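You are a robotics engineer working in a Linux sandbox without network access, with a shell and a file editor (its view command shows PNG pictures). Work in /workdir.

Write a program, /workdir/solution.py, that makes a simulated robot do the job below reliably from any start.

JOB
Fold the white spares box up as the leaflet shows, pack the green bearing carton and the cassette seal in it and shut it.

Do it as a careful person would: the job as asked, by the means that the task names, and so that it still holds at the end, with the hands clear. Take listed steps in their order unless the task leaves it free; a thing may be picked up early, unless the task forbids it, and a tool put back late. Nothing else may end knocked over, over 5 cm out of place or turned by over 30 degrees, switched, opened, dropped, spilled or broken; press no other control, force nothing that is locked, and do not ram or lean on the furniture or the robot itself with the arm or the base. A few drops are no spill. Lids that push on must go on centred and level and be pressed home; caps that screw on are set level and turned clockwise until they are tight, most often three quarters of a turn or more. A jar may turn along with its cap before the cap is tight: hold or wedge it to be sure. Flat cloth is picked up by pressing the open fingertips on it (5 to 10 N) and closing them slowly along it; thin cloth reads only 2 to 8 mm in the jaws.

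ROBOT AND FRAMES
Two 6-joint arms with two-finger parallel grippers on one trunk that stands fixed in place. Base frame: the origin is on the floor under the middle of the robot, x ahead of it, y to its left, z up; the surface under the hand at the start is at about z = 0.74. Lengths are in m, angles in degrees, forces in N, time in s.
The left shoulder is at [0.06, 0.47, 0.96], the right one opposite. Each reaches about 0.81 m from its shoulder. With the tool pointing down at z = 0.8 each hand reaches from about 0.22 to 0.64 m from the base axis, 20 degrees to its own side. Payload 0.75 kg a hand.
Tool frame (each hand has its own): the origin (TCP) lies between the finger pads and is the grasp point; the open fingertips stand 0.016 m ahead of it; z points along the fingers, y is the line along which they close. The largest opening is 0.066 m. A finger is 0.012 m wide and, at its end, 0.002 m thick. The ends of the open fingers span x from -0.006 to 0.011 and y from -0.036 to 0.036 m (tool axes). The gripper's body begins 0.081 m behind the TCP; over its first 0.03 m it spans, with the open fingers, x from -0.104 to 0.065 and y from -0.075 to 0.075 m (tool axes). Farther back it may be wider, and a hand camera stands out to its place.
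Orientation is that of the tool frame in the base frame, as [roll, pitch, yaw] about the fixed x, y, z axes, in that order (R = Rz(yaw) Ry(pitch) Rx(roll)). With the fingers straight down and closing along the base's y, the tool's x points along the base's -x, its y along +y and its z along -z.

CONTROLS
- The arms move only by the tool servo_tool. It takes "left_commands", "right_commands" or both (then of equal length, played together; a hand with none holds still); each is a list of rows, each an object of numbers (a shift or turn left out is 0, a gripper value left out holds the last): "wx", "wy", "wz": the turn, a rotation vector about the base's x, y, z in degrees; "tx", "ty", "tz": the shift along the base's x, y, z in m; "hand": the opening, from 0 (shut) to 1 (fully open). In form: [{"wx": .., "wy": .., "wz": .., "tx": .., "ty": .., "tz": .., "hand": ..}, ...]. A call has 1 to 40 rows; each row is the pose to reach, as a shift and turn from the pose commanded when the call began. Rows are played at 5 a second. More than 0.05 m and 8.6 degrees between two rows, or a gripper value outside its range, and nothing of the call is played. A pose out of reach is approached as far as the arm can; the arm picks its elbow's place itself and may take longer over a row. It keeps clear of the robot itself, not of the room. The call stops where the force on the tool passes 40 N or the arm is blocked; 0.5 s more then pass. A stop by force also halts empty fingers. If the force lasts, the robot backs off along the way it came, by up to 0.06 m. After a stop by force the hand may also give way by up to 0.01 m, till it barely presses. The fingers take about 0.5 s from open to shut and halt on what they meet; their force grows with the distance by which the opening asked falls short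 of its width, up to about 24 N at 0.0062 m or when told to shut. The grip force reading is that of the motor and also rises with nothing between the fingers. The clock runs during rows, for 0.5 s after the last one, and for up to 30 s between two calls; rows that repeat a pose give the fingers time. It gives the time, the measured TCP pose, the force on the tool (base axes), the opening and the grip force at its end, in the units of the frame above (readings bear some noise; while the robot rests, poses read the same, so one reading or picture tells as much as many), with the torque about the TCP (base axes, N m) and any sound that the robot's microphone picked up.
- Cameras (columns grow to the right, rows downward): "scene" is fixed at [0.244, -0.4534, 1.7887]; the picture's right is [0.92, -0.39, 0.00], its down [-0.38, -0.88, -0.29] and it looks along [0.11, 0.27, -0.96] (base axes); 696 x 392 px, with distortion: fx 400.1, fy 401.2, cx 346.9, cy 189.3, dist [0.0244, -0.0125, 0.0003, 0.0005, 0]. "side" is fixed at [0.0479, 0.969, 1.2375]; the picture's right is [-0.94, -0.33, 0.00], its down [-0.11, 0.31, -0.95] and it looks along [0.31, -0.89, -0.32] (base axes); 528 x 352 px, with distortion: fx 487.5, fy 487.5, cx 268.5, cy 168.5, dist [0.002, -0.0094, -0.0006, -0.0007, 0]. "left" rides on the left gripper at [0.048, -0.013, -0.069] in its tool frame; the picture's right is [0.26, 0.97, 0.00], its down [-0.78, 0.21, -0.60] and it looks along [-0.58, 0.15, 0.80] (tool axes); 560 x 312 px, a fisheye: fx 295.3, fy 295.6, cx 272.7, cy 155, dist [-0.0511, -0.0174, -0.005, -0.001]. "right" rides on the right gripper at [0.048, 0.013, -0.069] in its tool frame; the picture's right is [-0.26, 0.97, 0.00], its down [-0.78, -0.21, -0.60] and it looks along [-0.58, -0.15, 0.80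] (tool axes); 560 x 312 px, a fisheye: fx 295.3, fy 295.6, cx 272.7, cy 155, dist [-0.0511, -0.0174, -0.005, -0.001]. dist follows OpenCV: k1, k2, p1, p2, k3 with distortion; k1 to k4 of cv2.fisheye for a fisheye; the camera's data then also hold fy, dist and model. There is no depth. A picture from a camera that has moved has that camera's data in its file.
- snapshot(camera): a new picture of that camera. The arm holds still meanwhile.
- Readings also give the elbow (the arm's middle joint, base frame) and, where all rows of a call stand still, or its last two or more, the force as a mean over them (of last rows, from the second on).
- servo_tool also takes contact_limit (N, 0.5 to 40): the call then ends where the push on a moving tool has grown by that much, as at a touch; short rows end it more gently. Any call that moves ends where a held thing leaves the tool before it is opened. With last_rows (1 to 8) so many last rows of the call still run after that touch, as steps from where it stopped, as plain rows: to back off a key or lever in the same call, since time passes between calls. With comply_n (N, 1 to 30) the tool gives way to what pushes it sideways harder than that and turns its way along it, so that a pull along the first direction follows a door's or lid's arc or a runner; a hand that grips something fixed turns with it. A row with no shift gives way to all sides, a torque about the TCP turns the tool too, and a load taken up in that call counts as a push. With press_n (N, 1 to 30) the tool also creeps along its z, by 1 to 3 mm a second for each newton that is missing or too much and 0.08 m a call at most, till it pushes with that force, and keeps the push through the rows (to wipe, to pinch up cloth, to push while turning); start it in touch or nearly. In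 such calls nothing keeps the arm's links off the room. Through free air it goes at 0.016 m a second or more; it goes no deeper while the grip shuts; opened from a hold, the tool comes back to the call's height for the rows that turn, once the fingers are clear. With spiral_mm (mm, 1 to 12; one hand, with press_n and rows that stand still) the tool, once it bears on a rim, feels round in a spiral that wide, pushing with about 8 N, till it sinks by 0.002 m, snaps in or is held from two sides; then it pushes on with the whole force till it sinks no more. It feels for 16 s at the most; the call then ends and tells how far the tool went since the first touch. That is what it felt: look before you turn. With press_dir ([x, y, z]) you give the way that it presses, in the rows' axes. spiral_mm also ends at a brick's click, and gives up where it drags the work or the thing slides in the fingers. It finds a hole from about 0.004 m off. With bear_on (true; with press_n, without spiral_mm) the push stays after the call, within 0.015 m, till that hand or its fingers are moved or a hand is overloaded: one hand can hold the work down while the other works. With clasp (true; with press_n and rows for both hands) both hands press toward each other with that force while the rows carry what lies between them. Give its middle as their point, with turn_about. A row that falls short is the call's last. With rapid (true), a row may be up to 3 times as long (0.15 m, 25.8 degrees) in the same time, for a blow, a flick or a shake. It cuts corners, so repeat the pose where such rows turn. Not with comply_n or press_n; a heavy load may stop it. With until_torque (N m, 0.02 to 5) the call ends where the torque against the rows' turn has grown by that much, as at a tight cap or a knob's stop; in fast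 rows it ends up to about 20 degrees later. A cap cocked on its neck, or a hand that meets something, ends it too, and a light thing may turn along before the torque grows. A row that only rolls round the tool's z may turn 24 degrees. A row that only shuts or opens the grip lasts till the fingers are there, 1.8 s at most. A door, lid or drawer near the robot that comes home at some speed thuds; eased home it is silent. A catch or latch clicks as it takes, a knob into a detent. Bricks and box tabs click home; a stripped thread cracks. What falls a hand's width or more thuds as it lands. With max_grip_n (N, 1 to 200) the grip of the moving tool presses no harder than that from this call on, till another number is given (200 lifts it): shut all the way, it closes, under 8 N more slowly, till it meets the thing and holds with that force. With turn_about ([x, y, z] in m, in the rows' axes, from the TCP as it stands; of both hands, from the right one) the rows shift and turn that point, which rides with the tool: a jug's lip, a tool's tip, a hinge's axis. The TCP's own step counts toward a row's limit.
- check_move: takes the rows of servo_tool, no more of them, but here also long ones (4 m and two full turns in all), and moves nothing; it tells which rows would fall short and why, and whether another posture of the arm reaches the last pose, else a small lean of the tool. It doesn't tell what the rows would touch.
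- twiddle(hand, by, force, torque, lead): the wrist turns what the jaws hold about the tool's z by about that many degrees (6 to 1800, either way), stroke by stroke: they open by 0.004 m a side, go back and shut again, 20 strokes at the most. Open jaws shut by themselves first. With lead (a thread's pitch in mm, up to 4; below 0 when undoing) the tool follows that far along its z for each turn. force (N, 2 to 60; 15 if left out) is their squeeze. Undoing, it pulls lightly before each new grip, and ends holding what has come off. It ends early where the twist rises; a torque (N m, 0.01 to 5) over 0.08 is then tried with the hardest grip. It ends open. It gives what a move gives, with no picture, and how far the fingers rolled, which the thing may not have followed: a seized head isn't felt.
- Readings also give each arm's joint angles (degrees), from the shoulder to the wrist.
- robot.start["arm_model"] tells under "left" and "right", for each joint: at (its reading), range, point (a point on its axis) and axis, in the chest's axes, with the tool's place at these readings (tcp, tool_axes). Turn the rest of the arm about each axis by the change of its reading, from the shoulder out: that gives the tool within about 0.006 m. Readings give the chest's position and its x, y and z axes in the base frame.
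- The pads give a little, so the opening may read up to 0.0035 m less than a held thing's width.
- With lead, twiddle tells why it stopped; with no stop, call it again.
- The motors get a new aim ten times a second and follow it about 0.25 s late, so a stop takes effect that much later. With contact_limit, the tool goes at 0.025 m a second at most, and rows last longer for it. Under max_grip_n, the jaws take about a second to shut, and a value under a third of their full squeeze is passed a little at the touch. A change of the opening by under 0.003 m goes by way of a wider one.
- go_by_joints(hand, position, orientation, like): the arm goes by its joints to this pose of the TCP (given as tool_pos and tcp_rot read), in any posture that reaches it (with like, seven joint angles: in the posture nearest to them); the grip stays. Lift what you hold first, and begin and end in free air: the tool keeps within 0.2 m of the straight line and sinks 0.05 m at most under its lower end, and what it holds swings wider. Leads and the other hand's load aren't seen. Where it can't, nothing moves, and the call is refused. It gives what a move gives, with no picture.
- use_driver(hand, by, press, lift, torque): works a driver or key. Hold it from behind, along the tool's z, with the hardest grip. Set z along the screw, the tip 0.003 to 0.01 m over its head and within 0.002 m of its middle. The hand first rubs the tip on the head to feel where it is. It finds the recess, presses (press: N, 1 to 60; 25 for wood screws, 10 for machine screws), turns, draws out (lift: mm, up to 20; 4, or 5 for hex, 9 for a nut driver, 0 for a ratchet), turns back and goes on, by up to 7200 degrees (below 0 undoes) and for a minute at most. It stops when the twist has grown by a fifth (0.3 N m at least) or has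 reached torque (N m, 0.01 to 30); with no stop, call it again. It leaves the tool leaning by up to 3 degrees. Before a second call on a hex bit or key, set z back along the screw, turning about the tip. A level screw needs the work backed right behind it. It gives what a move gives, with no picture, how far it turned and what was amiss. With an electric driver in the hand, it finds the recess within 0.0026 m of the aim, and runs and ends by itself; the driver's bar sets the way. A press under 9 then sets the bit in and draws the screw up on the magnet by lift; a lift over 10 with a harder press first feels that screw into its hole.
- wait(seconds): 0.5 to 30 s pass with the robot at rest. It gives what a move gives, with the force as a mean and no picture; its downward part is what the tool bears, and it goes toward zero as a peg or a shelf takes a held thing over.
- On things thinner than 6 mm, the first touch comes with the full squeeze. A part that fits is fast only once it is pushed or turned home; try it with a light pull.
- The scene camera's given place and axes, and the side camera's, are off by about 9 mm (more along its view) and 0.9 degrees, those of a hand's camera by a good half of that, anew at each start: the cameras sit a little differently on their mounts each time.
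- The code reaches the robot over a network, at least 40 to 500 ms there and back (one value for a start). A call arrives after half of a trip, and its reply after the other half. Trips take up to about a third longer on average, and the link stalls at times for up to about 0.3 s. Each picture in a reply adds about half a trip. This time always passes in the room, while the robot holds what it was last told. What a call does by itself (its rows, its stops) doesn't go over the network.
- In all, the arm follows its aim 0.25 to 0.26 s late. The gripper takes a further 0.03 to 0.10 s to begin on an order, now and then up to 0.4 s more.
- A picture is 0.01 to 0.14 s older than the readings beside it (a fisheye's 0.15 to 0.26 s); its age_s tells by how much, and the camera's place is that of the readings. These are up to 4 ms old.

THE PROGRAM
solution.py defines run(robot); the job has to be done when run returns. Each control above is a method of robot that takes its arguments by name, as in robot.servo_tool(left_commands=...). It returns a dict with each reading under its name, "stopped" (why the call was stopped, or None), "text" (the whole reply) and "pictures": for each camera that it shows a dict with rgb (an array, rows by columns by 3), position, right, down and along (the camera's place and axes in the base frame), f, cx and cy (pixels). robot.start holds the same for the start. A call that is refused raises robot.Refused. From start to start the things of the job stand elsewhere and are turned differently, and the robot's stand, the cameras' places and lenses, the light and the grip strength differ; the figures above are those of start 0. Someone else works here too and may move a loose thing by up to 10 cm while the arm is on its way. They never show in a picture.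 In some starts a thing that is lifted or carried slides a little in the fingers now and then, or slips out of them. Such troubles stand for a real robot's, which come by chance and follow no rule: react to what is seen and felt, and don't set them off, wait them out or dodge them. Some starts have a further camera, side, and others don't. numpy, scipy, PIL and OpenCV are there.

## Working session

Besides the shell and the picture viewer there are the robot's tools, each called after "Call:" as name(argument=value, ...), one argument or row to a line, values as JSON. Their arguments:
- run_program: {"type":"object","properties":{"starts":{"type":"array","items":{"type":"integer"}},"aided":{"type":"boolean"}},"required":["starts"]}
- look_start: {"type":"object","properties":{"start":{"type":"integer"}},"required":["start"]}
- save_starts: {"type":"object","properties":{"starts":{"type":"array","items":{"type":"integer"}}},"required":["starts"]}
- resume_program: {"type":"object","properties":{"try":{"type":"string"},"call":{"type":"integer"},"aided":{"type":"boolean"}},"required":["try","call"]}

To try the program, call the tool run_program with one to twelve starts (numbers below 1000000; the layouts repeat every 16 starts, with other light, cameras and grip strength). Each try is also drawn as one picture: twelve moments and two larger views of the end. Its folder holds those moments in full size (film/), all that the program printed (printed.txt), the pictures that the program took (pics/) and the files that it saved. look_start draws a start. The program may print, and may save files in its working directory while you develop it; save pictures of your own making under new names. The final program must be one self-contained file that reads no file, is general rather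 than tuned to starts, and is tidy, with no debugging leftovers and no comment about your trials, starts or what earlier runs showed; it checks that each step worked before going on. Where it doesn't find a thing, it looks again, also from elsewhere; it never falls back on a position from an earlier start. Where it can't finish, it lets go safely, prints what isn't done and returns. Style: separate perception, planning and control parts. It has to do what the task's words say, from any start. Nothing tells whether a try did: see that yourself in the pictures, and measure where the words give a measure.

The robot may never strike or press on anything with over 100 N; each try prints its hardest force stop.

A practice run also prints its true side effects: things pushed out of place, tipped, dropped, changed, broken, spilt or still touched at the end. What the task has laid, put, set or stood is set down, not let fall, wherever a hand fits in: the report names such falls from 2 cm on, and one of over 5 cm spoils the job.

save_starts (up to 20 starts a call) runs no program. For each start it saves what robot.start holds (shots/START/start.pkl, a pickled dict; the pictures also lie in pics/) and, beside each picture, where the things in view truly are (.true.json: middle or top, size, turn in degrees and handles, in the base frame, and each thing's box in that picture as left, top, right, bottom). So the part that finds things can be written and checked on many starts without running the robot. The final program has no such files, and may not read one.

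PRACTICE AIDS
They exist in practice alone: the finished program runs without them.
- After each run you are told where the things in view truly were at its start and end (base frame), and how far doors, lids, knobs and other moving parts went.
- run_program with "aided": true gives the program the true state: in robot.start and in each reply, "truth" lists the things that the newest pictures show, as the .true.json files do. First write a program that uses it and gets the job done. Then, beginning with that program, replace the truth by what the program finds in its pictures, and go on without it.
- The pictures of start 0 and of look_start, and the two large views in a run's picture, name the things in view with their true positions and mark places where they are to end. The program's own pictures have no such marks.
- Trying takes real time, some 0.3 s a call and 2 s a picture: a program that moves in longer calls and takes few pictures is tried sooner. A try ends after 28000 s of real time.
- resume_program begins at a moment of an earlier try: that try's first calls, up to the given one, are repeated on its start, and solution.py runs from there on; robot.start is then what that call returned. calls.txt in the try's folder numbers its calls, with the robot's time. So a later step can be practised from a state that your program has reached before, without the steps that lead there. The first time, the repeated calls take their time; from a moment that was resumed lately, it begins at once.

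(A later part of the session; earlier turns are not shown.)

```bash
cd /workdir; cat dev/e_plan.py
```

```text
# ======================================================================================
# Planning: postures, free paths, and the waypoints of each handgrip
# ======================================================================================

TOP = 1000 * CARD
FINGER_BALLS = np.array([0, 1, 2, 5, 6, 7])


def bearing_of(v):
    return np.degrees(np.arctan2(v[1], v[0]))


def swung(point, hinge, degrees):
    """A point turned about a hinge (pivot, axis)."""
    return hinge[0] + turn(hinge[1], degrees) @ (point - hinge[0])


def across(R, direction):
    """The line along which the fingers close, in the sense nearer to `direction`."""
    return R[:, 1] * np.sign(R[:, 1] @ direction)


def in_plane(bearing, flip):
    """Tool axes, in the blank's frame, for jaws that clamp the card and point along it."""
    along = rot_z(bearing) @ EX
    return np.c_[np.cross(flip * EZ, along), flip * EZ, along]


def standing_on(spot, R, width=0.0):
    """The waypoint that puts the fingertips' lowest corner on a spot."""
    corners = np.array([(x, y, 0) for x in (-0.0048, 0.0048) for y in (-0.002, 0.002)]) @ R.T
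    return Way(spot - corners[corners[:, 2] < corners[:, 2].min() + 3e-4].mean(0), R, width)


def in_free_air(ways):
    return [(way, {}) for way in ways]


class Planner:
    """Finds postures and paths with room to spare. The frame of work is the box's (mm, z up from the table)."""

    def __init__(self, arms, tracker):
        self.arms, self.tracker = arms, tracker
        self.furnish(None, [])

    def furnish(self, tray, low_things):
        """Set the blocks (middle, heading, half sizes) to keep out of: the robot's beam, the leaflet behind the
        work, the tote beyond the tray, and low things that may be passed closely."""
        far = max(0.65, self.tracker.table_edge + 0.37)
        left = 0.38 if tray is None else np.clip(0.027 + tray[0][1] + np.abs(rot_z(tray[1])[1]) @ tray[2], 0.33, 0.5)
        corners = np.array([[(-1, -1, 0), (0.185, 1, 0.88)], [(far + 0.01, -0.55, 0), (1, 0.1, 0.79)],
                            [(far + 0.04, -0.55, 0), (1, 0.1, 0.88)], [(far + 0.07, -0.55, 0), (1, 0.1, 1.02)],
                            [(0.27, left, 0), (0.85, 0.85, 0.826)], [(0.29, left + 0.04, 0), (0.85, 0.85, 0.86)]])
        blocks = [((low + high) / 2, 0.0, (high - low) / 2) for low, high in corners] + low_things
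        self.blocks = [np.array(column) for column in zip(*[(middle, rot_z(h), half) for middle, h, half in blocks])]
        self.leeway = 0.006 * (np.arange(len(blocks)) >= len(corners))
        self.work_limits = np.array([(self.tracker.table_edge + 0.01, -0.45), (far + 0.04, left + 0.03)])

    def at(self, x, y, z):
        box = self.tracker["box"]
        return np.array([box[0], box[1], TABLE_Z]) + self.axes() @ np.array([x, y, z]) / 1000

    def axes(self):
        return rot_z(self.tracker["box"][5])

    def local(self, point):
        return (point - self.at(0, 0, 0)) @ self.axes() * 1000

    def lean(self, yaw, tilt=0.0, toward=0.0, sideways=0.0):
        """Tool axes in the box's frame, rolled by `sideways` about the level line along `toward`."""
        return self.axes() @ turn(rot_z(toward) @ EX, sideways) @ pointing(yaw, tilt, toward)

    def hinge(self, crease):
        """A point on a crease and the direction about which it folds."""
        R, t = self.tracker.frames()[crease]
        return R @ PANELS[crease].pivot + t, R @ PANELS[crease].axis

    def on_panel(self, name, x, y, **angles):
        """A point of a panel's outer face, given by its place on the blank."""
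        face, t = self.tracker.frames(**angles)[name]
        return face @ [x / 1000, y / 1000, -CARD / 2] + t

    def away(self, hand, point):
        return bearing_of(point - self.arms[hand].kin.shoulder)

    def joints(self, hand, way):
        return self.tracker.joints_for(hand, way.tip, way.R)

    def balls(self, hand, q, width):
        """Balls (x, y, z, radius) that cover the hand and the forearm."""
        tcp, R = self.tracker.tool_pose(hand, q)
        elbow, wrist = self.arms[hand].kin.forward(q + self.tracker[hand + " joints"])[2][2:4]
        balls, u = hand_balls(hand, width), np.linspace(0, 1, 7)[:, None]
        return np.r_[np.c_[tcp + balls[:, :3] @ R.T, balls[:, 3]], np.c_[wrist + (elbow - wrist) * u, 0.04 + 0.02 * u]]

    def other_balls(self, hand, ways=()):
        """Balls that cover the other arm at these waypoints, or else where it is."""
        other = HANDS[hand == "left"]
        postures = [(self.joints(other, way), way.width) for way in ways if way.tip is not None]
        return np.vstack([self.balls(other, q, width) for q, width in postures or [(self.arms[other].q, self.arms[other].width)]])

    def gaps(self, points):
        """The distance from each point to each block."""
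        middles, turns, halves = self.blocks
        outside = np.abs(np.einsum("bki,kij->bkj", points[:, None] - middles, turns)) - halves
        return np.linalg.norm(np.maximum(outside, 0), axis=2)

    def room(self, hand, q, width, other, frames, touching=False):
        """Least clearance (mm) or joint margin (degrees) of a posture. Touching fingers do not count."""
        margin = Kinematics.margin(q)
        if margin < 0:
            return margin - 50
        balls = self.balls(hand, q, width)
        gaps = [(np.linalg.norm(balls[:, None, :3] - other[:, :3], axis=2) - balls[:, 3:] - other[:, 3]).min() - 0.012]
        gaps.append((self.gaps(balls[:, :3]) - balls[:, 3:] + self.leeway).min())
        if touching:
            balls = np.delete(balls, FINGER_BALLS, 0)
        gaps.append((balls[:, 2] - balls[:, 3]).min() - TABLE_Z)
        for name, (R, t) in frames.items():
            spots = (balls[:, :3] - t) @ R
            beside = np.maximum((spots @ PANELS[name].normals.T - PANELS[name].limits).max(1), 0)
            gaps.append((np.hypot(beside, spots[:, 2]) - balls[:, 3]).min() - CARD / 2)
        return min(margin, 1000 * min(gaps))

    def room_at(self, hand, way):
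        return self.room(hand, self.joints(hand, way), way.width, self.other_balls(hand), self.tracker.frames())

    def choose(self, hand, options, others=(), touching=True):
        """Of options (cost, result, [(way, frames), ...]), the result of the one with most room for its cost."""
        other, best = self.other_balls(hand, others), (-np.inf, None, -np.inf)
        for cost, result, path in sorted(options, key=lambda option: option[0]):
            room, last = 12, None
            for way, frames in path:
                if room - cost <= best[0]:
                    break
                q = self.joints(hand, way)
                jump = last is not None and np.abs(q - last).max() > 150
                room, last = -99 if jump else min(room, self.room(hand, q, way.width, other, frames, touching)), q
            if room - cost > best[0]:
                best = (room - cost, result, room)
        self.least_room = best[2]
        if best[2] < (-6 if touching else 5):
            raise Setback(f"the {hand} hand finds no posture with enough room")
        return best[1]

    def route(self, hand, goal):
        """Waypoints through free air to `goal`, along straight lines in the joints."""
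        arm, other, frames = self.arms[hand], self.other_balls(hand), self.tracker.frames()
        width = max(arm.width, goal.width)
        start, end = arm.aim, self.joints(hand, goal)
        needed = [min(14, self.room(hand, q, width, other, frames) - 1) for q in (start, end)]

        def line(q0, q1):
            count = int(np.abs((q1 - q0) * [1, 1, 1, 0.4, 0.6, 0.3]).max() / 2.5) + 1
            return [q0 + (q1 - q0) * u for u in np.arange(1, count + 1) / count]

        def raised(q, height, aside=0.0):
            tip, R = self.tracker.tip_pose(hand, q)
            return self.tracker.joints_for(hand, tip + [0, aside * np.sign(arm.kin.shoulder[1]), height], R)

        def spare(q):
            need = min(14, *(n + 0.5 * np.abs(q - e)[:3].max() for n, e in zip(needed, (start, end))))
            return self.room(hand, q, width, other, frames) - need

        random, best = np.random.default_rng(0), (-np.inf, None)
        plans = [[]] + [[raised(start, h), raised(end, h)] for h in (0.03, 0.07, 0.12, 0.2)]
        for height, aside in product((0.02, 0.06), (0.07, 0.14)):
            plans += [[raised(start, height, aside)], [raised(end, height, aside)]]
        for _ in range(80):
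            middle = (start + end) / 2 + random.normal(0, [14, 10, 12, 15, 15, 15]) - [0, 14, 4, 0, 0, 0]
            plans.append([raised(start, random.uniform(0, 0.08)), middle, raised(end, random.uniform(0, 0.08))])
        for corners in plans:
            corners = [start, *corners, end]
            path, least = [q for q0, q1 in zip(corners, corners[1:]) for q in line(q0, q1)], np.inf
            for q in path:
                least = min(least, spare(q))
                if least <= best[0]:
                    break
            best = max(best, (least, path), key=lambda entry: entry[0])
            if least >= 0:
                break
        if best[0] < -12:
            raise Setback(f"the {hand} hand finds no free path")
        return [Way(*self.tracker.tip_pose(hand, q), goal.width) for q in best[1]]

    def park(self, hand):
        s = 1 if hand == "left" else -1
        return Way(np.array([0.265, s * 0.55, 0.99]), pointing(-20 * s * (s < 0)), FULL_OPEN)

    def view(self, hand, target, distance, yaws, price=lambda sight: 8 * sight[2]):
        """A posture from which the hand's camera sees `target`, along the line of sight with the least price."""
        (place, axes), frames, options = camera_mount(hand), self.tracker.frames(), []
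        sight = unit(axes @ [0, -0.2, 1])
        for yaw, tilt in product(yaws, range(-24, 45, 6)):
            R = pointing(yaw, tilt, yaw)
            way = Way(target - R @ (sight * distance + place - EZ * TIP_AHEAD), R, FULL_OPEN)
            options.append((price(R @ sight), way, [(way, frames)]))
        return self.choose(hand, options, touching=False)

    def view_of(self, crease, unlike):
        """A posture of the right hand that shows how far a crease is folded, from none of the directions `unlike`."""
        frames = self.tracker.frames()
        R, t = frames[crease]
        corners = PANELS[crease].outline @ R.T + t
        target = corners.mean(0)

        def price(sight):
            rays = corners + 0.2 * (target - corners) - (target - 0.26 * sight)
            hidden = first_hit(frames, target - 0.26 * sight, unit(rays))[0] < np.linalg.norm(rays, axis=1) - 0.008
            return (8 * abs(abs(sight @ R[:, 2]) - 0.45) + 6 * abs(sight @ R @ PANELS[crease].axis) * (crease[-3:] != "ear") +
                    8 * hidden.mean() + 3 * sight[2] + 8 * sum(max(sight @ other - 0.7, 0) / 0.3 for other in unlike))

        return self.view("right", target, 0.26, range(-120, 181, 20), price)


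class Handgrips(Planner):
    """The waypoints of each handgrip. Each list begins in free air."""

    def station(self, work):
        """Where the box (x, y, heading) lies within the reach that a kind of work needs."""
        edge = self.tracker.table_edge
        late, x = max(0.0, edge - 0.29), max(0.345, edge + 0.062)
        return np.array({"sides": (0.43 + 0.6 * late, -0.235 + 0.3 * late, -18),
                         "ears": (0.405 + 0.25 * late, -0.245 - 0.2 * late, 80 * late),
                         "walls": (0.378 + 0.55 * late, -0.128, 5),
                         "wing": (0.365 + 0.8 * late, -0.13 + 0.4 * late, -4),
                         "packing": (x, -0.135 + 0.5 * (x - 0.345), 20)}[work])

    def pin(self, hand, spots, force, others=(), states=()):
        """Shut fingers press down on one of the spots, the first ones by choice."""
        states, options = states or [self.tracker.frames()], []
        for (number, spot), tilt, yaw in product(enumerate(spots), (0, 12, 22, 30, 37, 43), range(-120, 121, 30)):
            point = self.at(*spot)
            away = self.away(hand, point)
            overhanging = point[0] < self.tracker.table_edge + 0.015
            for swerve in (0, -25, 25, -50, 50) if tilt else (0,):
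                way = standing_on(point, pointing(away + yaw, tilt, away + swerve))
                options.append((20 * overhanging + number + tilt / 15 + abs(yaw) / 150 + abs(swerve) / 60, way, [(way, state) for state in states]))
        way = self.choose(hand, options, others)
        return [way.by(0.02 * EZ), way, Way(push=-force * EZ)]

    def drag(self, hand, goal):
        """A fingertip on the flat blank goes along as it slides to `goal`."""
        start, options = self.tracker.x[PLACE], []
        spots = [(-30, 180), (-75, 180), (-75, 128), (30, 180)] if hand == "left" else [(0, -125), (-60, -125), (-60, -220)]
        for (number, spot), first, last in product(enumerate(spots), range(0, 45, 7), range(0, 45, 7)):
            points = [np.array([x, y, TABLE_Z + CARD]) + rot_z(yaw) @ [*spot, 0] / 1000 for x, y, yaw in np.linspace(start, goal, 7)]
            away = self.away(hand, points[3])
            ways = [standing_on(point, pointing(away, tilt, away)) for point, tilt in zip(points, np.linspace(first, last, 7))]
            options.append((2 * number + first / 15 + abs(last - first) / 7, ways, in_free_air(ways[::3])))
        ways = self.choose(hand, options, [self.park(HANDS[hand == "left"])])
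        for before, way in zip(ways, ways[1:]):
            way.push = 3.5 * unit(way.tip - before.tip + 1e-9) - 8 * EZ
        return [ways[0].by(0.02 * EZ), *ways]

    def side_grip(self, spots, places, others=()):
        """The right hand grips a side wall at one of the spots (side, y) and takes the box through `places`
        (x, y, heading, lift)."""
        frames, options = self.tracker.frames(), []
        for (number, (s, along)), yaw, roll in product(enumerate(spots), (90, -90), (0, -12, 12, -24, 24)):
            axes = self.axes().T @ self.lean(yaw, 3, 90 + 90 * s, roll)
            ways = [Way(np.array([x, y, TABLE_Z + lift]) + rot_z(heading) @ [s * 0.0975, along / 1000, 0.02], rot_z(heading) @ axes, 0.0)
                    for x, y, heading, lift in places]
            astride = ways[0].by(0.004 * s * self.axes()[:, 0], width=0.036)
            options.append((number + abs(roll) / 5, [astride.by(0.05 * EZ), astride, *ways], [(astride, frames), (ways[-1], {})]))
        return self.choose("right", options, others)

    def tipped(self, side, degrees):
        """The blank when it is tipped up about a side that stays on the table."""
        (pivot, axis), (R, t) = self.hinge(side), self.tracker.box_frame()
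        return panel_frames({side: degrees}, turn(-axis, degrees) @ R, swung(t, (pivot, -axis), degrees))

    def tip_up(self, side, hand, along, angle):
        """One open finger takes the blank by the edge opposite `side` and tips it up. That edge is either raised, and
        the finger goes under it, or it is flat, and the finger holds it by pressing against it."""
< truncated lines 276-320 >
...cker.frames(**stage)[ear] for stage in stages]
        for flip, lean in product((1, -1), (0, -8, 8, -16, 16)):
            axes = in_plane(90 + 90 * s - s * e * lean, flip)
            ways = [Way(face @ [s * 0.122, e * (0.145 + lean / 8000), 0] + t, face @ axes, 0.0) for face, t in states]
            astride = ways[0].by(width=0.03)
            options.append((abs(lean + 8 * (e < 0)) / 4, [astride, *ways], in_free_air([astride, *ways[:13:3]])))
        astride, grip, *ways = self.choose("right", options, others)
        ways[11].pause = 4
        return [astride.by(0.04 * EZ), astride, grip.by(width=0.01, pause=0.3), grip.by(pause=0.5), *ways]

    def front_raise(self, others=()):
        """The left hand's lower finger goes under the front's lifted edge and swings the front wall up."""
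        hinge, angles, options = self.hinge("front"), np.array([4, 15, 30, 45, 60, 75, 85, 95]), []
        for along, toward, tilt, yaw in product((-20, -80), (-90, -75, -60, -45), (40, 44), (90, -90)):
            R = self.lean(toward + yaw, tilt, toward)
            ways = [Way(swung(self.at(along, 190, 0), hinge, angle) + across(R, EZ) * width / 2, R, width)
                    for angle, width in zip(angles, np.linspace(FULL_OPEN, 0.025, len(angles)))]
            ways.insert(0, ways[0].by(0.028 * self.axes()[:, 1]))
            options.append(((toward + 90) / 10 + (tilt - 40) / 4 + (along + 80) / 30, ways, in_free_air(ways[:2] + ways[-1:])))
        ways = self.choose("left", options, others)
        return [ways[0].by(0.02 * EZ), *ways]

    def roll_course(self, lever=39):
        """The left hand's course as it rolls the inner wall: y and z (mm) of the middle between the fingertips, lean,
        opening (mm), and the push in and down.

        A stage gives the angles of front wall, rim and inner wall, the outer finger's gap, and the push.
        """
        front, rim, inner = map(self.tracker.angle, ("front", "rim", "inner"))
        bent = np.linspace((87, rim + 6, inner + 10), (90, 30, 90), max(int((135 - rim - inner) / 16), 2))[:-1]
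        course, stages = [], [(front - 8, rim, inner, None, 0, 0), (front + 3, rim + 2, inner + 2, None, 1, 0),
                              (max(72, front + 4), rim + 5, inner + 5, None, 1.5, 2),
                              *[(*angles, None, max(4 * np.sin(sum(angles) * RAD), 0.5), 5) for angles in bent]]
        if rim + inner > 85:  # Pressing on a wall that is rolled this far would drag it over the ears.
            stages = [(85, rim, inner + 2, 4, 1, 1)]
            for angle, push in ((front - 14, 0), (front + 3, 1), (72, 3), (87, 4)):
                y, z = 103 + 42 * np.cos(angle * RAD), 42 * np.sin(angle * RAD)
                course.append((y - 30, z + 13, 24, 66, push, 0))
            course += [(80, 55, 24, 64, 2, 0), (83, 52, 25, 56, 2, 0)]
        for *angles, gap, inward, down in stages + [(90, 30, 90, 7, 0.5, 8), (90, 33, 102, 3, 1, 9), (90, 42, 110, -5, 3, 6),
                                                    (90, 60, 110, -8, 3, 5), (90, 80, 100, -10, 3, 5)]:
            face, t = panel_frames(dict(zip(("front", "rim", "inner"), angles)), t=EZ * CARD / 2)["inner"]
            if sum(angles) > 92:
                _, y, z = 1000 * (face @ [0, (158 + lever) / 1000, -CARD / 2] + t) + [0, 2 * max(np.sin(sum(angles) * RAD), 0), 0]
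            else:
                _, y, z = 1000 * (face @ [0, 0.2055, -CARD / 2] + t) + [0, 2, lever - 47.5]
            tilt, width = min(28, 16 + angles[0] / 7), 60
            if gap is not None:
                span = 103 + max(gap, 0) - y
                tilt = np.clip(np.arctan2(z - 14, span) / RAD, 1, 28)
                width = span / np.cos(tilt * RAD)
            course.append((y + width / 2 * np.cos(tilt * RAD), z - width / 2 * np.sin(tilt * RAD), tilt,
                           max(width + min(gap or 0, 0), 0), inward, down))
        return course

    def roll(self):
        """One left finger rolls the inner wall over and down, the other backs the front wall, and they close."""
        course, options = self.roll_course(), []
        for along, roll in product((-15, -30, -45), (0, 8, 16)):
            ways = [Way(self.at(along, y, z), self.lean(180, tilt, -90, roll), width / 1000, self.axes() @ [0, -inward, -down])
                    for y, z, tilt, width, inward, down in course]
            options.append((abs(along + 15) / 2 + roll / 4, ways, in_free_air(ways[::-3] + ways[:1])))
        ways = self.choose("left", options, [Way(self.at(85, 97, 56.5), self.lean(-90, 25, 90, 8), 0.0)])
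        return [ways[0].by(-0.045 * ways[0].R[:, 2]), *ways]

    def ridge_press(self):
        """The ends of the right hand's shut fingers stand across the top of the double wall."""
        options = []
        for x, tilt, roll, yaw in product((60, 75, 85), (18, 25), (0, 8, 16), (90, -90)):
            way = Way(self.at(x, 97, 56.5), self.lean(yaw, tilt, 90, roll), 0.0)
            options.append(((x - 60) / 10 + (tilt - 18) / 4 + roll / 8, way, [(way, {})]))
        way = self.choose("right", options)
        return [way.by(0.025 * EZ), way, Way(push=-8 * EZ)]

    def lid_start(self):
        """A right fingertip presses against the flap's flat edge and takes the lid up by it."""
        inward, options = self.axes()[:, 1], []
        for yaw, roll in product((0, 180), (0, -8, 8)):
            ways = []
            for back, lid, tilt, force, depth in ((0, 0, 12, 4, 0), (1, 1, 12, 4, 0), (3, 3, 16, 4, 0), (5, 8, 22, 3.5, 0),
                                                  (8, 15, 30, 3, 0.002), (11, 22, 34, 3, 0.006), (12, 33, 34, 2.5, 0.012)):
                face, t = self.tracker.frames(back=back, lid=lid, flap=lid / 8)["flap"]
                R = self.lean(yaw, tilt, 90, roll)
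                edge = face @ [0, -0.387, -CARD / 2] + t
                ways.append(Way(edge + depth * R[:, 2] + FULL_OPEN / 2 * across(R, inward), R, FULL_OPEN, force * face[:, 1]))
            options.append((abs(roll) / 3, ways, in_free_air(ways[::3])))
        ways = self.choose("right", options)
        outside = ways[0].by(-0.009 * inward, push=None)
        return [outside.by(0.02 * EZ), outside, *ways]

    def back_raise(self):
        """The right jaws take the raised flap and swing lid and back wall up."""
        inward, options = self.axes()[:, 1], []
        rest = [self.tracker.angle(name) for name in ("back", "lid", "flap")]
        course = [(8, 15, 2), (17, 15, 4), (27, 15, 5), *[(back, 15, 0) for back in (40, 53, 66, 79, 91)]]
        for yaw, roll, last in product((0, 180), (0, -8, 8), (34, 26)):
            ways = []
            for back, lid, flap in [rest, *[stage for stage in course if sum(stage) > sum(rest)], (91, last, 0)]:
                face, t = self.tracker.frames(back=back, lid=lid, flap=flap)["flap"]
                tilt = min(90 - back - lid - flap, 43)
                R, width = self.lean(yaw, tilt, 90, roll), 0.05 * (90 - back - lid - flap - tilt) / 30
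                ways.append(Way(face @ [0, -0.387, 0] + t + 0.028 * R[:, 2] + width / 2 * across(R, inward), R, min(width, FULL_OPEN)))
            options.append((abs(roll) / 3 + (34 - last) / 4, ways, in_free_air(ways[::-3] + ways[:1])))
        ways = self.choose("right", options)
        below = ways[0].by(-0.008 * EZ, width=FULL_OPEN)
        return [below.by(-0.045 * (ways[0].R[:, 2] if sum(rest) > 35 else inward)), below, *ways,
                Way(push=3 * EZ, pause=5), Way(push=np.zeros(3)), *ways[:-6:-1]]

    def lead(self, crease, grips, courses):
        """The right jaws grip a panel of the standing lid and lead it along one of the courses.

        A grip: cost, place on the blank, bearing. A course lists stages: the angles of back wall, lid and the panel,
        the pull along the lid, and a time to hold.
        """
        rest, options = [*(self.tracker.angle(name) for name in ("back", "lid", crease)), 0, 0], []
        for (cost, spot, bearing), flip, (extra, course) in product(grips, (1, -1), enumerate(courses)):
            axes, stages, ways = in_plane(bearing, flip), np.array([rest, *course], float), []
            for first, last in zip(stages, stages[1:]):
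                for back, lid, angle, pull, _ in np.linspace(first, last, 5)[len(ways) > 0:]:
                    frames = self.tracker.frames(**{"back": back, "lid": lid, crease: angle})
                    face, t = frames[crease]
                    ways.append(Way(face @ [*spot, 0] / 1000 + t, face @ axes, 0.0, -pull * frames["lid"][0][:, 1]))
                ways[-1].pause = last[4]
            outside = ways[0].by(-0.055 * ways[0].R[:, 2], width=0.036)
            options.append((cost + extra, [outside, *ways], in_free_air([outside, *ways[::2]])))
        outside, grip, *ways = self.choose("right", options)
        return [outside, grip.by(width=0.036), grip.by(pause=0.5), *ways]

    def wing_fold(self, wing, most):
        s, rest = 1 if "far" in wing else -1, self.tracker.angle(wing)
        grips = [(abs(lean - 28) / 2, (s * (122 - lean / 5), -311), 90 + s * lean) for lean in (20, 28)]
        return self.lead(wing, grips, [[(back, lid, max(rest, 30), 0, 0), (back, lid, most, 0.5, 10), (back, lid, 90, 0, 0)]
                                       for back, lid in ((48, 27), (57, 31), (66, 37), (40, 22))])

    def flap_fold(self):
        """Fold the flap in, set the back wall's crease anew, and the lid's too if it has gone flat."""
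        grips = [(abs(x) / 30 + abs(lean) / 5, (x, -359), 90 + lean) for x in (0, -30, 30) for lean in (0, -15, 15)]
        more = [(45, 46, 50, -4, 5), (42, 24, 54, 0, 0)] if self.tracker.angle("lid") < 12 else []
        return self.lead("flap", grips, [[(45, 25, 30, 1, 0), (back, 18, 98, 4, 5), (50, 22, 56, 2, 0), (91, 17, back + 4, 4, 6),
                                          (52, 25, 54, 0, 0), *more] for back in (40, 36, 32, 28, 24)])

    def packing(self, item, spots):
        """The left hand takes an item from above, carries it low, and sets it down level on one of the spots."""
        frames, foot, options = self.tracker.frames(), np.array([*item.place[:2], item.FOOT]), []
        away = self.away("left", foot)
        crowding = [max(item.size / 2 + 0.008 - self.gaps(self.at(*spot, 5)[None]).min(), 0) for spot in spots]
        bearings = away + (wrap(item.place[2] + np.arange(0, 360, 90) - away) if item.square else np.arange(-45, 46, 15))
        for tilt, bearing, (number, spot), swerve in product((8, 16, 23, 29, 35, 40), bearings[np.abs(bearings - away) < 91],
                                                             enumerate(spots), (0, 15, -15, 30, -30, 45)):
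            ends = [(foot, bearing), (self.at(*spot, TOP), self.tracker["box"][5] - 90 + swerve)]
            ways = []
            for u in np.linspace(0, 1, 9):
                point, toward = (a + (b - a) * u for a, b in zip(*ends))
                R, beside = pointing(toward, tilt, toward), (np.abs(self.local(point)[:2]) - 100).max()
                lift = np.interp(beside, (65, 115), (0.066, 0.03))
                ways.append(standing_on(point + 0.003 * (EZ + R[:, 2] * [1, 1, 0]) + lift * EZ, R))
                if u in (0, 1):
                    ways.insert(len(ways) * int(u), ways[-1].by(-lift * EZ, width=FULL_OPEN))
            cost = tilt / 10 + abs(bearing - away) / 40 + number / 2 + abs(swerve) / 15 + 2000 * crowding[number]
            options.append((cost, ways, [(ways[i], frames) for i in (-1, 0, 5, -2, 1, 2, 3, 4, 6, 7, 8)]))
        ways = self.choose("left", options)
        return [ways[0].by(0.045 * EZ), *ways]

    def straddle(self, first, second, yaw, roll):
        """The waypoint that puts the fingertips on two points of a plane across the lid's crease."""
        _, y, z = (second - first) @ self.axes() * np.sign((second - first) @ self.axes()[:, 1])
        return Way((first + second) / 2, self.lean(yaw, np.arctan2(z, y) / RAD, 90, roll), np.linalg.norm(second - first))

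    def lid_swing(self, others=()):
        """The right hand swings the lid over and ends with one finger on it and the other behind the back wall."""
        back, lid, options = self.tracker.angle("back"), self.tracker.angle("lid"), []
        stages = [(back - 6, lid - 4, 0.066), *[(b, lid + (b - back) / 3, 0.066) for b in np.linspace(back, 90, 6)],
                  (90, max(54, lid), 0.06), (90, max(57, lid), 0.052)]
        for x, yaw, roll in product((0, -25, 25), (0, 180), (0, -10, 10)):
            ways = []
            for b, l, width in stages:
                tip = self.on_panel("lid", x, -190, back=b, lid=l) + 0.002 * EZ
                ways.append(self.straddle(tip - width * self.axes() @ unit([0, 1, 1.05]), tip, yaw, roll))
                ways[-1].push = self.axes() @ [0, 1, -1] * np.interp(b, (min(back, 89), 90), (0, 1))
            options.append((abs(x) / 15 + abs(roll) / 4, ways, in_free_air(ways[::4])))
        ways = self.choose("right", options, others)
        return [ways[0].by(-0.02 * self.axes()[:, 1]), *ways]

    def front_stop(self, others):
        """A left finger stands before the front wall, so that the box cannot slide."""
        options, states = [], [self.tracker.frames(back=91, lid=lid) for lid in (50, 57)]
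        for x, yaw, roll in product((0, -25, -50), (0, 180), (0, 12, 24)):
            way = self.straddle(self.at(x, 105, 42), self.at(x, 160, 18), yaw, roll)
            options.append((abs(x) / 15 + roll / 6, way, [(way, frames) for frames in states]))
        way = self.choose("left", options, others)
        return [way.by(self.axes() @ [0, 0.012, 0.02]), way]

    def tuck(self):
        """One left finger brings the lid down while the other bends the flap in behind the front wall."""
        rest, options = self.tracker.angle("flap"), []
        stages = [(60, rest - 4), (67, rest + 5), (70, 78), (73, 100), (77, 101), (81, 96)]
        for early, x, yaw, roll in product((5, 2, 0), (0, -20, -40), (0, 180), (0, 10, -10, 20, -20)):
            ways = []
            for lid, flap in [(min(self.tracker.angle("lid") - early, 58), rest - 12), *stages]:
                upper, lower = (self.on_panel(name, x, y, back=90, lid=lid, flap=flap) for name, y in (("lid", -313), ("flap", -373)))
                upper[2] = max(upper[2] + 0.002, lower[2] + 0.015)
                ways.append(self.straddle(upper, lower, yaw, roll))
                ways[-1].push = self.axes() @ [0, -np.clip((flap - rest) / 14, 0, 3), -1]
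            for lid, y, z in ((82, 103, 62), (84, 115, 52), (90, 115, 34)):
                ways.append(self.straddle(self.on_panel("lid", x, -313, back=90, lid=lid), self.at(x, y, z), yaw, roll))
                ways[-1].push = -2 * EZ
            ways.insert(0, ways[0].by(0.025 * EZ, width=FULL_OPEN, push=None))
            options.append((abs(x) / 15 + abs(roll) / 4 + (5 - early) / 2, ways, in_free_air(ways[::-2] + ways[:1])))
        return self.choose("left", options)
```

```bash
cd /workdir; sed -n 272,322p dev/e_plan.py; cat dev/d_control.py
```

```text
    def tip_up(self, side, hand, along, angle):
        """One open finger takes the blank by the edge opposite `side` and tips it up. That edge is either raised, and
        the finger goes under it, or it is flat, and the finger holds it by pressing against it."""
        s, (pivot, axis) = 1 if side == "far" else -1, self.hinge(side)
        inward, angles, options = s * self.axes()[:, 0], np.linspace(0, angle, 8), []
        R, t = self.tracker.frames()["near" if s > 0 else "far"]
        edge = R @ [-s * 0.1465, along / 1000, 0] + t
        raised = edge[2] > TABLE_Z + 0.009
        foot, toward = edge + (TABLE_Z + 0.003 * raised - edge[2]) * EZ, 90 - 90 * s
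        depths = raised * np.interp(angles, (0, 14), (min(0.7 * (edge[2] - foot[2]), 0.015), 0.015))
        for yaw, tilt, roll, last in product((90, -90), (40, 34, 28) if raised else (8, 14), range(-40, 41, 8), (0, 10, 20)):
            ways = []
            for a, depth in zip(angles, depths):
                R = self.lean(toward + yaw, tilt + last * a / angle, toward, roll)
                middle = FULL_OPEN / 2 * across(R, inward) + 0.0048 * abs(R[2, 0]) * EZ
                ways.append(Way(swung(foot + depth * inward, (pivot, -axis), a) + middle, R, FULL_OPEN,
                                None if raised else turn(-axis, a) @ (7 * inward + 1.5 * EZ)))
            options.append((abs(roll) / 10 + abs(tilt - 40 * raised) / 3 + last / 6, ways, in_free_air(ways[::7])))
        ways = self.choose(hand, options)
        outside = ways[0].by(-(0.011 + depths[0] if raised else 0.009) * inward, push=None)
        return [outside.by(0.02 * EZ), outside, *ways]

    def side_fold(self, side, most):
        """The jaws close on a side as its edge comes up, and then lean over with it until it is folded to `most`."""
        bearing, rest, options = 0 if side == "far" else 180, self.tracker.angle(side), []
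        out, depth = self.axes() @ rot_z(bearing) @ EX, np.clip(50 * np.sin(rest * RAD) - 2.5, 8, 15)

        def edge(along, angle):
            return self.at(0, along, 1.4 + 50 * np.sin(angle * RAD)) + (96.5 + 50 * np.cos(angle * RAD)) * out / 1000

        stages = [(angle, 0) for angle in np.linspace(min(rest, 80), 88, 8)[[0, *range(8)]]] + [(a, a - 88) for a in np.linspace(94, most, 7)]
        for yaw, roll, along in product((90, -90), range(-30, 31, 10), (0, -40, 40)):
            upright = self.lean(bearing + yaw, 0, bearing, roll)
            ways = [Way(edge(along, rest) + depth / 1000 * upright[:, 2] - 0.024 * across(upright, out), upright, FULL_OPEN, -3 * EZ)]
            for (angle, tilt), squeeze in zip(stages, [-6, 0, 3] + [7] * 13):
                R, width = self.lean(bearing + yaw, tilt, bearing, roll), depth / np.tan((angle - tilt) * RAD) + 1
                ways.append(Way(edge(along, angle) + (depth * R[:, 2] - width / 2 * across(R, out)) / 1000, R,
                                np.clip(width - squeeze, 0, 66) / 1000))
            options.append((abs(roll) / 3 + abs(along) / 40, ways, in_free_air(ways[i] for i in (0, 9, 11, 13, 15, 16))))
        ways = self.choose("right", options)
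        return [ways[0].by((0.03 + depth / 1000) * EZ, push=None), ways[0].by(push=None), *ways]

    def ear_fold(self, ear, most, others=()):
        """The jaws clamp an ear from above and turn it about its crease, while they keep its side wall upright."""
        side, rest, options = PANELS[ear].parent, self.tracker.angle(ear), []
        s, e = 1 if side == "far" else -1, 1 if "front" in ear else -1
        stages = [{}] + [{side: 88, ear: angle} for angle in (*np.linspace(rest + 4, most, 12), *(most - np.array([20, 40, 58])))]
        states = [self.tracker.frames(**stage)[ear] for stage in stages]
        for flip, lean in product((1, -1), (0, -8, 8, -16, 16)):
            axes = in_plane(90 + 90 * s - s * e * lean, flip)
# ======================================================================================
# Control: fingertip paths, with the joints' sag and friction made up for
# ======================================================================================

ROW_TIME = 0.2
SAG = np.array([0, 2.2, 1.8, 6.0, 2.5, 0])
FRICTION = np.array([0.15, 0.0, 0.25, 0.1, 0.2, 0.15])
LOAD_FRICTION = np.array([0, 1.8, 1.1, 3.0, 2.0, 0])
STIFFNESS = np.array([43, 265, 227, 10, 37, 10])


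class Way:
    """A waypoint: the point between the fingertips, the tool's axes, the opening and the force that
    the tips are to exert (None: as before), and the time to stay there."""

    def __init__(self, tip=None, R=None, width=None, push=None, pause=0.0):
        self.tip, self.R, self.width, self.push, self.pause = tip, R, width, push, pause

    def by(self, shift=0.0, **changed):
        return Way(**{**vars(self), "tip": self.tip + shift, **changed})


class Arm:
    """What one arm reads, what it is meant to do, and what it was told in order to do so."""

    def __init__(self, hand, start):
        self.hand = hand
        self.kin = Kinematics(start["arm_model"][hand], np.array(start["chest position"]))
        self.read(start)
        self.aim_width = self.width
        self.anchor()

    def read(self, reply):
        R = Rotation.from_euler("xyz", reply[self.hand + "_tcp_rot"], degrees=True).as_matrix()
        self.q = self.kin.inverse(np.array(reply[self.hand + "_tool_pos"]), R)
        self.width = reply[self.hand + "_width"]
        self.force = np.array(reply[self.hand + "_force"])

    def anchor(self):
        """Take the measured posture as the aim."""
        self.aim, self.lag, self.push, self.adrift = self.q.copy(), np.zeros(6), np.zeros(3), True
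        self.told = self.kin.forward(self.command_for(self.q, self.lag, self.push))[:2]

    def command_for(self, q, lag, push):
        levers = self.kin.levers(q)
        tcp, R, points, axes = self.kin.forward(q)
        bend = np.degrees(np.cross(axes, tcp + R[:, 2] * TIP_AHEAD - points) @ push / STIFFNESS)
        return q + bend - SAG * levers + lag * (FRICTION + LOAD_FRICTION * np.abs(levers))

    def learn(self, before):
        """After a move through free air, put what is left of the error down to the commanded pose."""
        error = self.q - self.aim
        if not self.adrift:
            stuck_short = (np.abs(self.q - before) < 0.1) & (error * self.lag > 0)
            error = np.where(stuck_short, 0, np.clip(0.8 * error, -0.6, 0.6))
        self.told, self.adrift = self.kin.forward(self.kin.inverse(*self.told) + error)[:2], False


class Motion:
    """Plays fingertip paths, given in the true frame that the tracker has worked out."""

    def __init__(self, robot, arms, tracker):
        self.robot, self.arms, self.tracker = robot, arms, tracker
        self.reply, self.clicks = robot.start, 0

    def call(self, name, **arguments):
        self.reply = getattr(self.robot, name)(**arguments)
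        self.clicks += self.reply["text"].count("click")
        if "left_tool_pos" in self.reply:
            for arm in self.arms.values():
                arm.read(self.reply)
        return self.reply

    def pose(self, hand):
        """Where the fingertips are."""
        return self.tracker.tip_pose(hand, self.arms[hand].q)

    def aim(self, hand):
        """Where the fingertips are meant to be."""
        return self.tracker.tip_pose(hand, self.arms[hand].aim)

    def rows_of(self, hand, ways, speed, spin, each=None):
        """Cut a path into steps of one row's time."""
        (tip, R), width, push, steps = self.aim(hand), self.arms[hand].aim_width, self.arms[hand].push, []
        for way in ways:
            shift = np.zeros(3) if way.tip is None else np.asarray(way.tip) - tip
            swing = np.zeros(3) if way.R is None else to_rotvec(way.R @ R.T)
            grow = 0 if way.width is None else way.width - width
            load = np.zeros(3) if way.push is None else np.asarray(way.push) - push
            seconds = each or max(np.linalg.norm(shift) / speed, np.linalg.norm(swing) / spin,
                                  np.linalg.norm(load) / 15, 0.01)
            count = int(np.ceil(seconds / ROW_TIME))
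            steps += [(tip + shift * u, from_rotvec(swing * u) @ R, width + grow * u, push + load * u)
                      for u in np.arange(1, count + 1) / count]
            steps += steps[-1:] * round(way.pause / ROW_TIME)
            tip, R, width, push = steps[-1]
        return steps

    def move(self, speed=0.12, spin=28, free=(), **paths):
        """Play the hands' paths together. Hands named in `free` end in free air, so their error is learnt."""
        self.play({hand: self.rows_of(hand, ways, speed, spin) for hand, ways in paths.items()}, free)

    def together(self, seconds, **paths):
        """Play paths of equally many waypoints in step with each other."""
        self.play({hand: self.rows_of(hand, ways, None, None, seconds / len(ways)) for hand, ways in paths.items()})

    def play(self, steps, free=()):
        count = max(map(len, steps.values()))
        plans, before = {}, {hand: self.arms[hand].q.copy() for hand in steps}
        for hand, rows in steps.items():
            arm, plans[hand] = self.arms[hand], []
            lag, last = arm.lag, arm.q if hand in free else arm.aim
            for tip, R, width, push in rows + rows[-1:] * (count - len(rows)):
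                q = self.tracker.joints_for(hand, tip, R)
                if arm.kin.margin(q) < -4:
                    raise Setback(f"the {hand} hand cannot reach {np.round(tip, 3)}")
                lag, last = np.clip(lag + (q - last) / 0.12, -1, 1), q
                plans[hand].append((q, lag, width, push, arm.kin.forward(arm.command_for(q, lag, push))[:2]))
        self.send(plans)
        for hand in free:
            self.arms[hand].learn(before[hand])

    def send(self, plans):
        """Send the planned rows, 40 a call, halving any step that is too long for one row."""
        hands, rows = list(plans), []
        last = {hand: self.arms[hand].told for hand in hands}
        for entries in zip(*plans.values()):
            entries = dict(zip(hands, entries))
            gaps = {h: (e[4][0] - last[h][0], to_rotvec(e[4][1] @ last[h][1].T)) for h, e in entries.items()}
            parts = int(max(max(np.linalg.norm(d) / 0.049, np.linalg.norm(w) / 8.4) for d, w in gaps.values())) + 1
            rows += [{h: (*entries[h][:4], (last[h][0] + d * u, from_rotvec(w * u) @ last[h][1]))
                      for h, (d, w) in gaps.items()} for u in np.arange(1, parts + 1) / parts]
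            last = {hand: entries[hand][4] for hand in hands}
        for first in range(0, len(rows), 40):
            batch, commands = rows[first:first + 40], {}
            for hand in hands:
                p0, R0 = self.arms[hand].told
                commands[hand + "_commands"] = [
                    dict(zip(("tx", "ty", "tz", "wx", "wy", "wz", "hand"),
                             map(float, (*(p - p0), *to_rotvec(R @ R0.T), np.clip(width / FULL_OPEN, 0, 1)))))
                    for _, _, width, _, (p, R) in (row[hand] for row in batch)]
            reply = self.call("servo_tool", **commands)
            for hand in hands:
                arm = self.arms[hand]
                arm.aim, arm.lag, arm.aim_width, arm.push, arm.told = batch[-1][hand]
            if reply["stopped"] or "out of reach" in reply["text"]:
                for arm in self.arms.values():
                    arm.anchor()
                raise Setback(reply["stopped"] or "a pose is out of reach")

    def ease(self, hand):
        """Let friction hold a pressing arm without the motors straining against it."""
        arm = self.arms[hand]
        self.send({hand: [(arm.aim, 0 * arm.lag, arm.aim_width, arm.push,
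                           arm.kin.forward(arm.command_for(arm.aim, 0 * arm.lag, arm.push))[:2])]})

    def settle(self, tolerance=0.0012, tries=4, **targets):
        """Correct hands in free air until their fingertips are at the target points."""
        for _ in range(tries):
            off = [hand for hand, tip in targets.items() if np.linalg.norm(self.pose(hand)[0] - tip) > tolerance]
            if not off:
                return
            self.move(free=off, **{hand: [Way(targets[hand])] for hand in off})

    def go(self, speed=0.15, tolerance=None, **paths):
        """Move through free air, and settle at the end if a tolerance is given."""
        self.move(speed=speed, spin=35, free=list(paths), **paths)
        if tolerance:
            self.settle(tolerance, **{hand: self.aim(hand)[0] for hand in paths})
```

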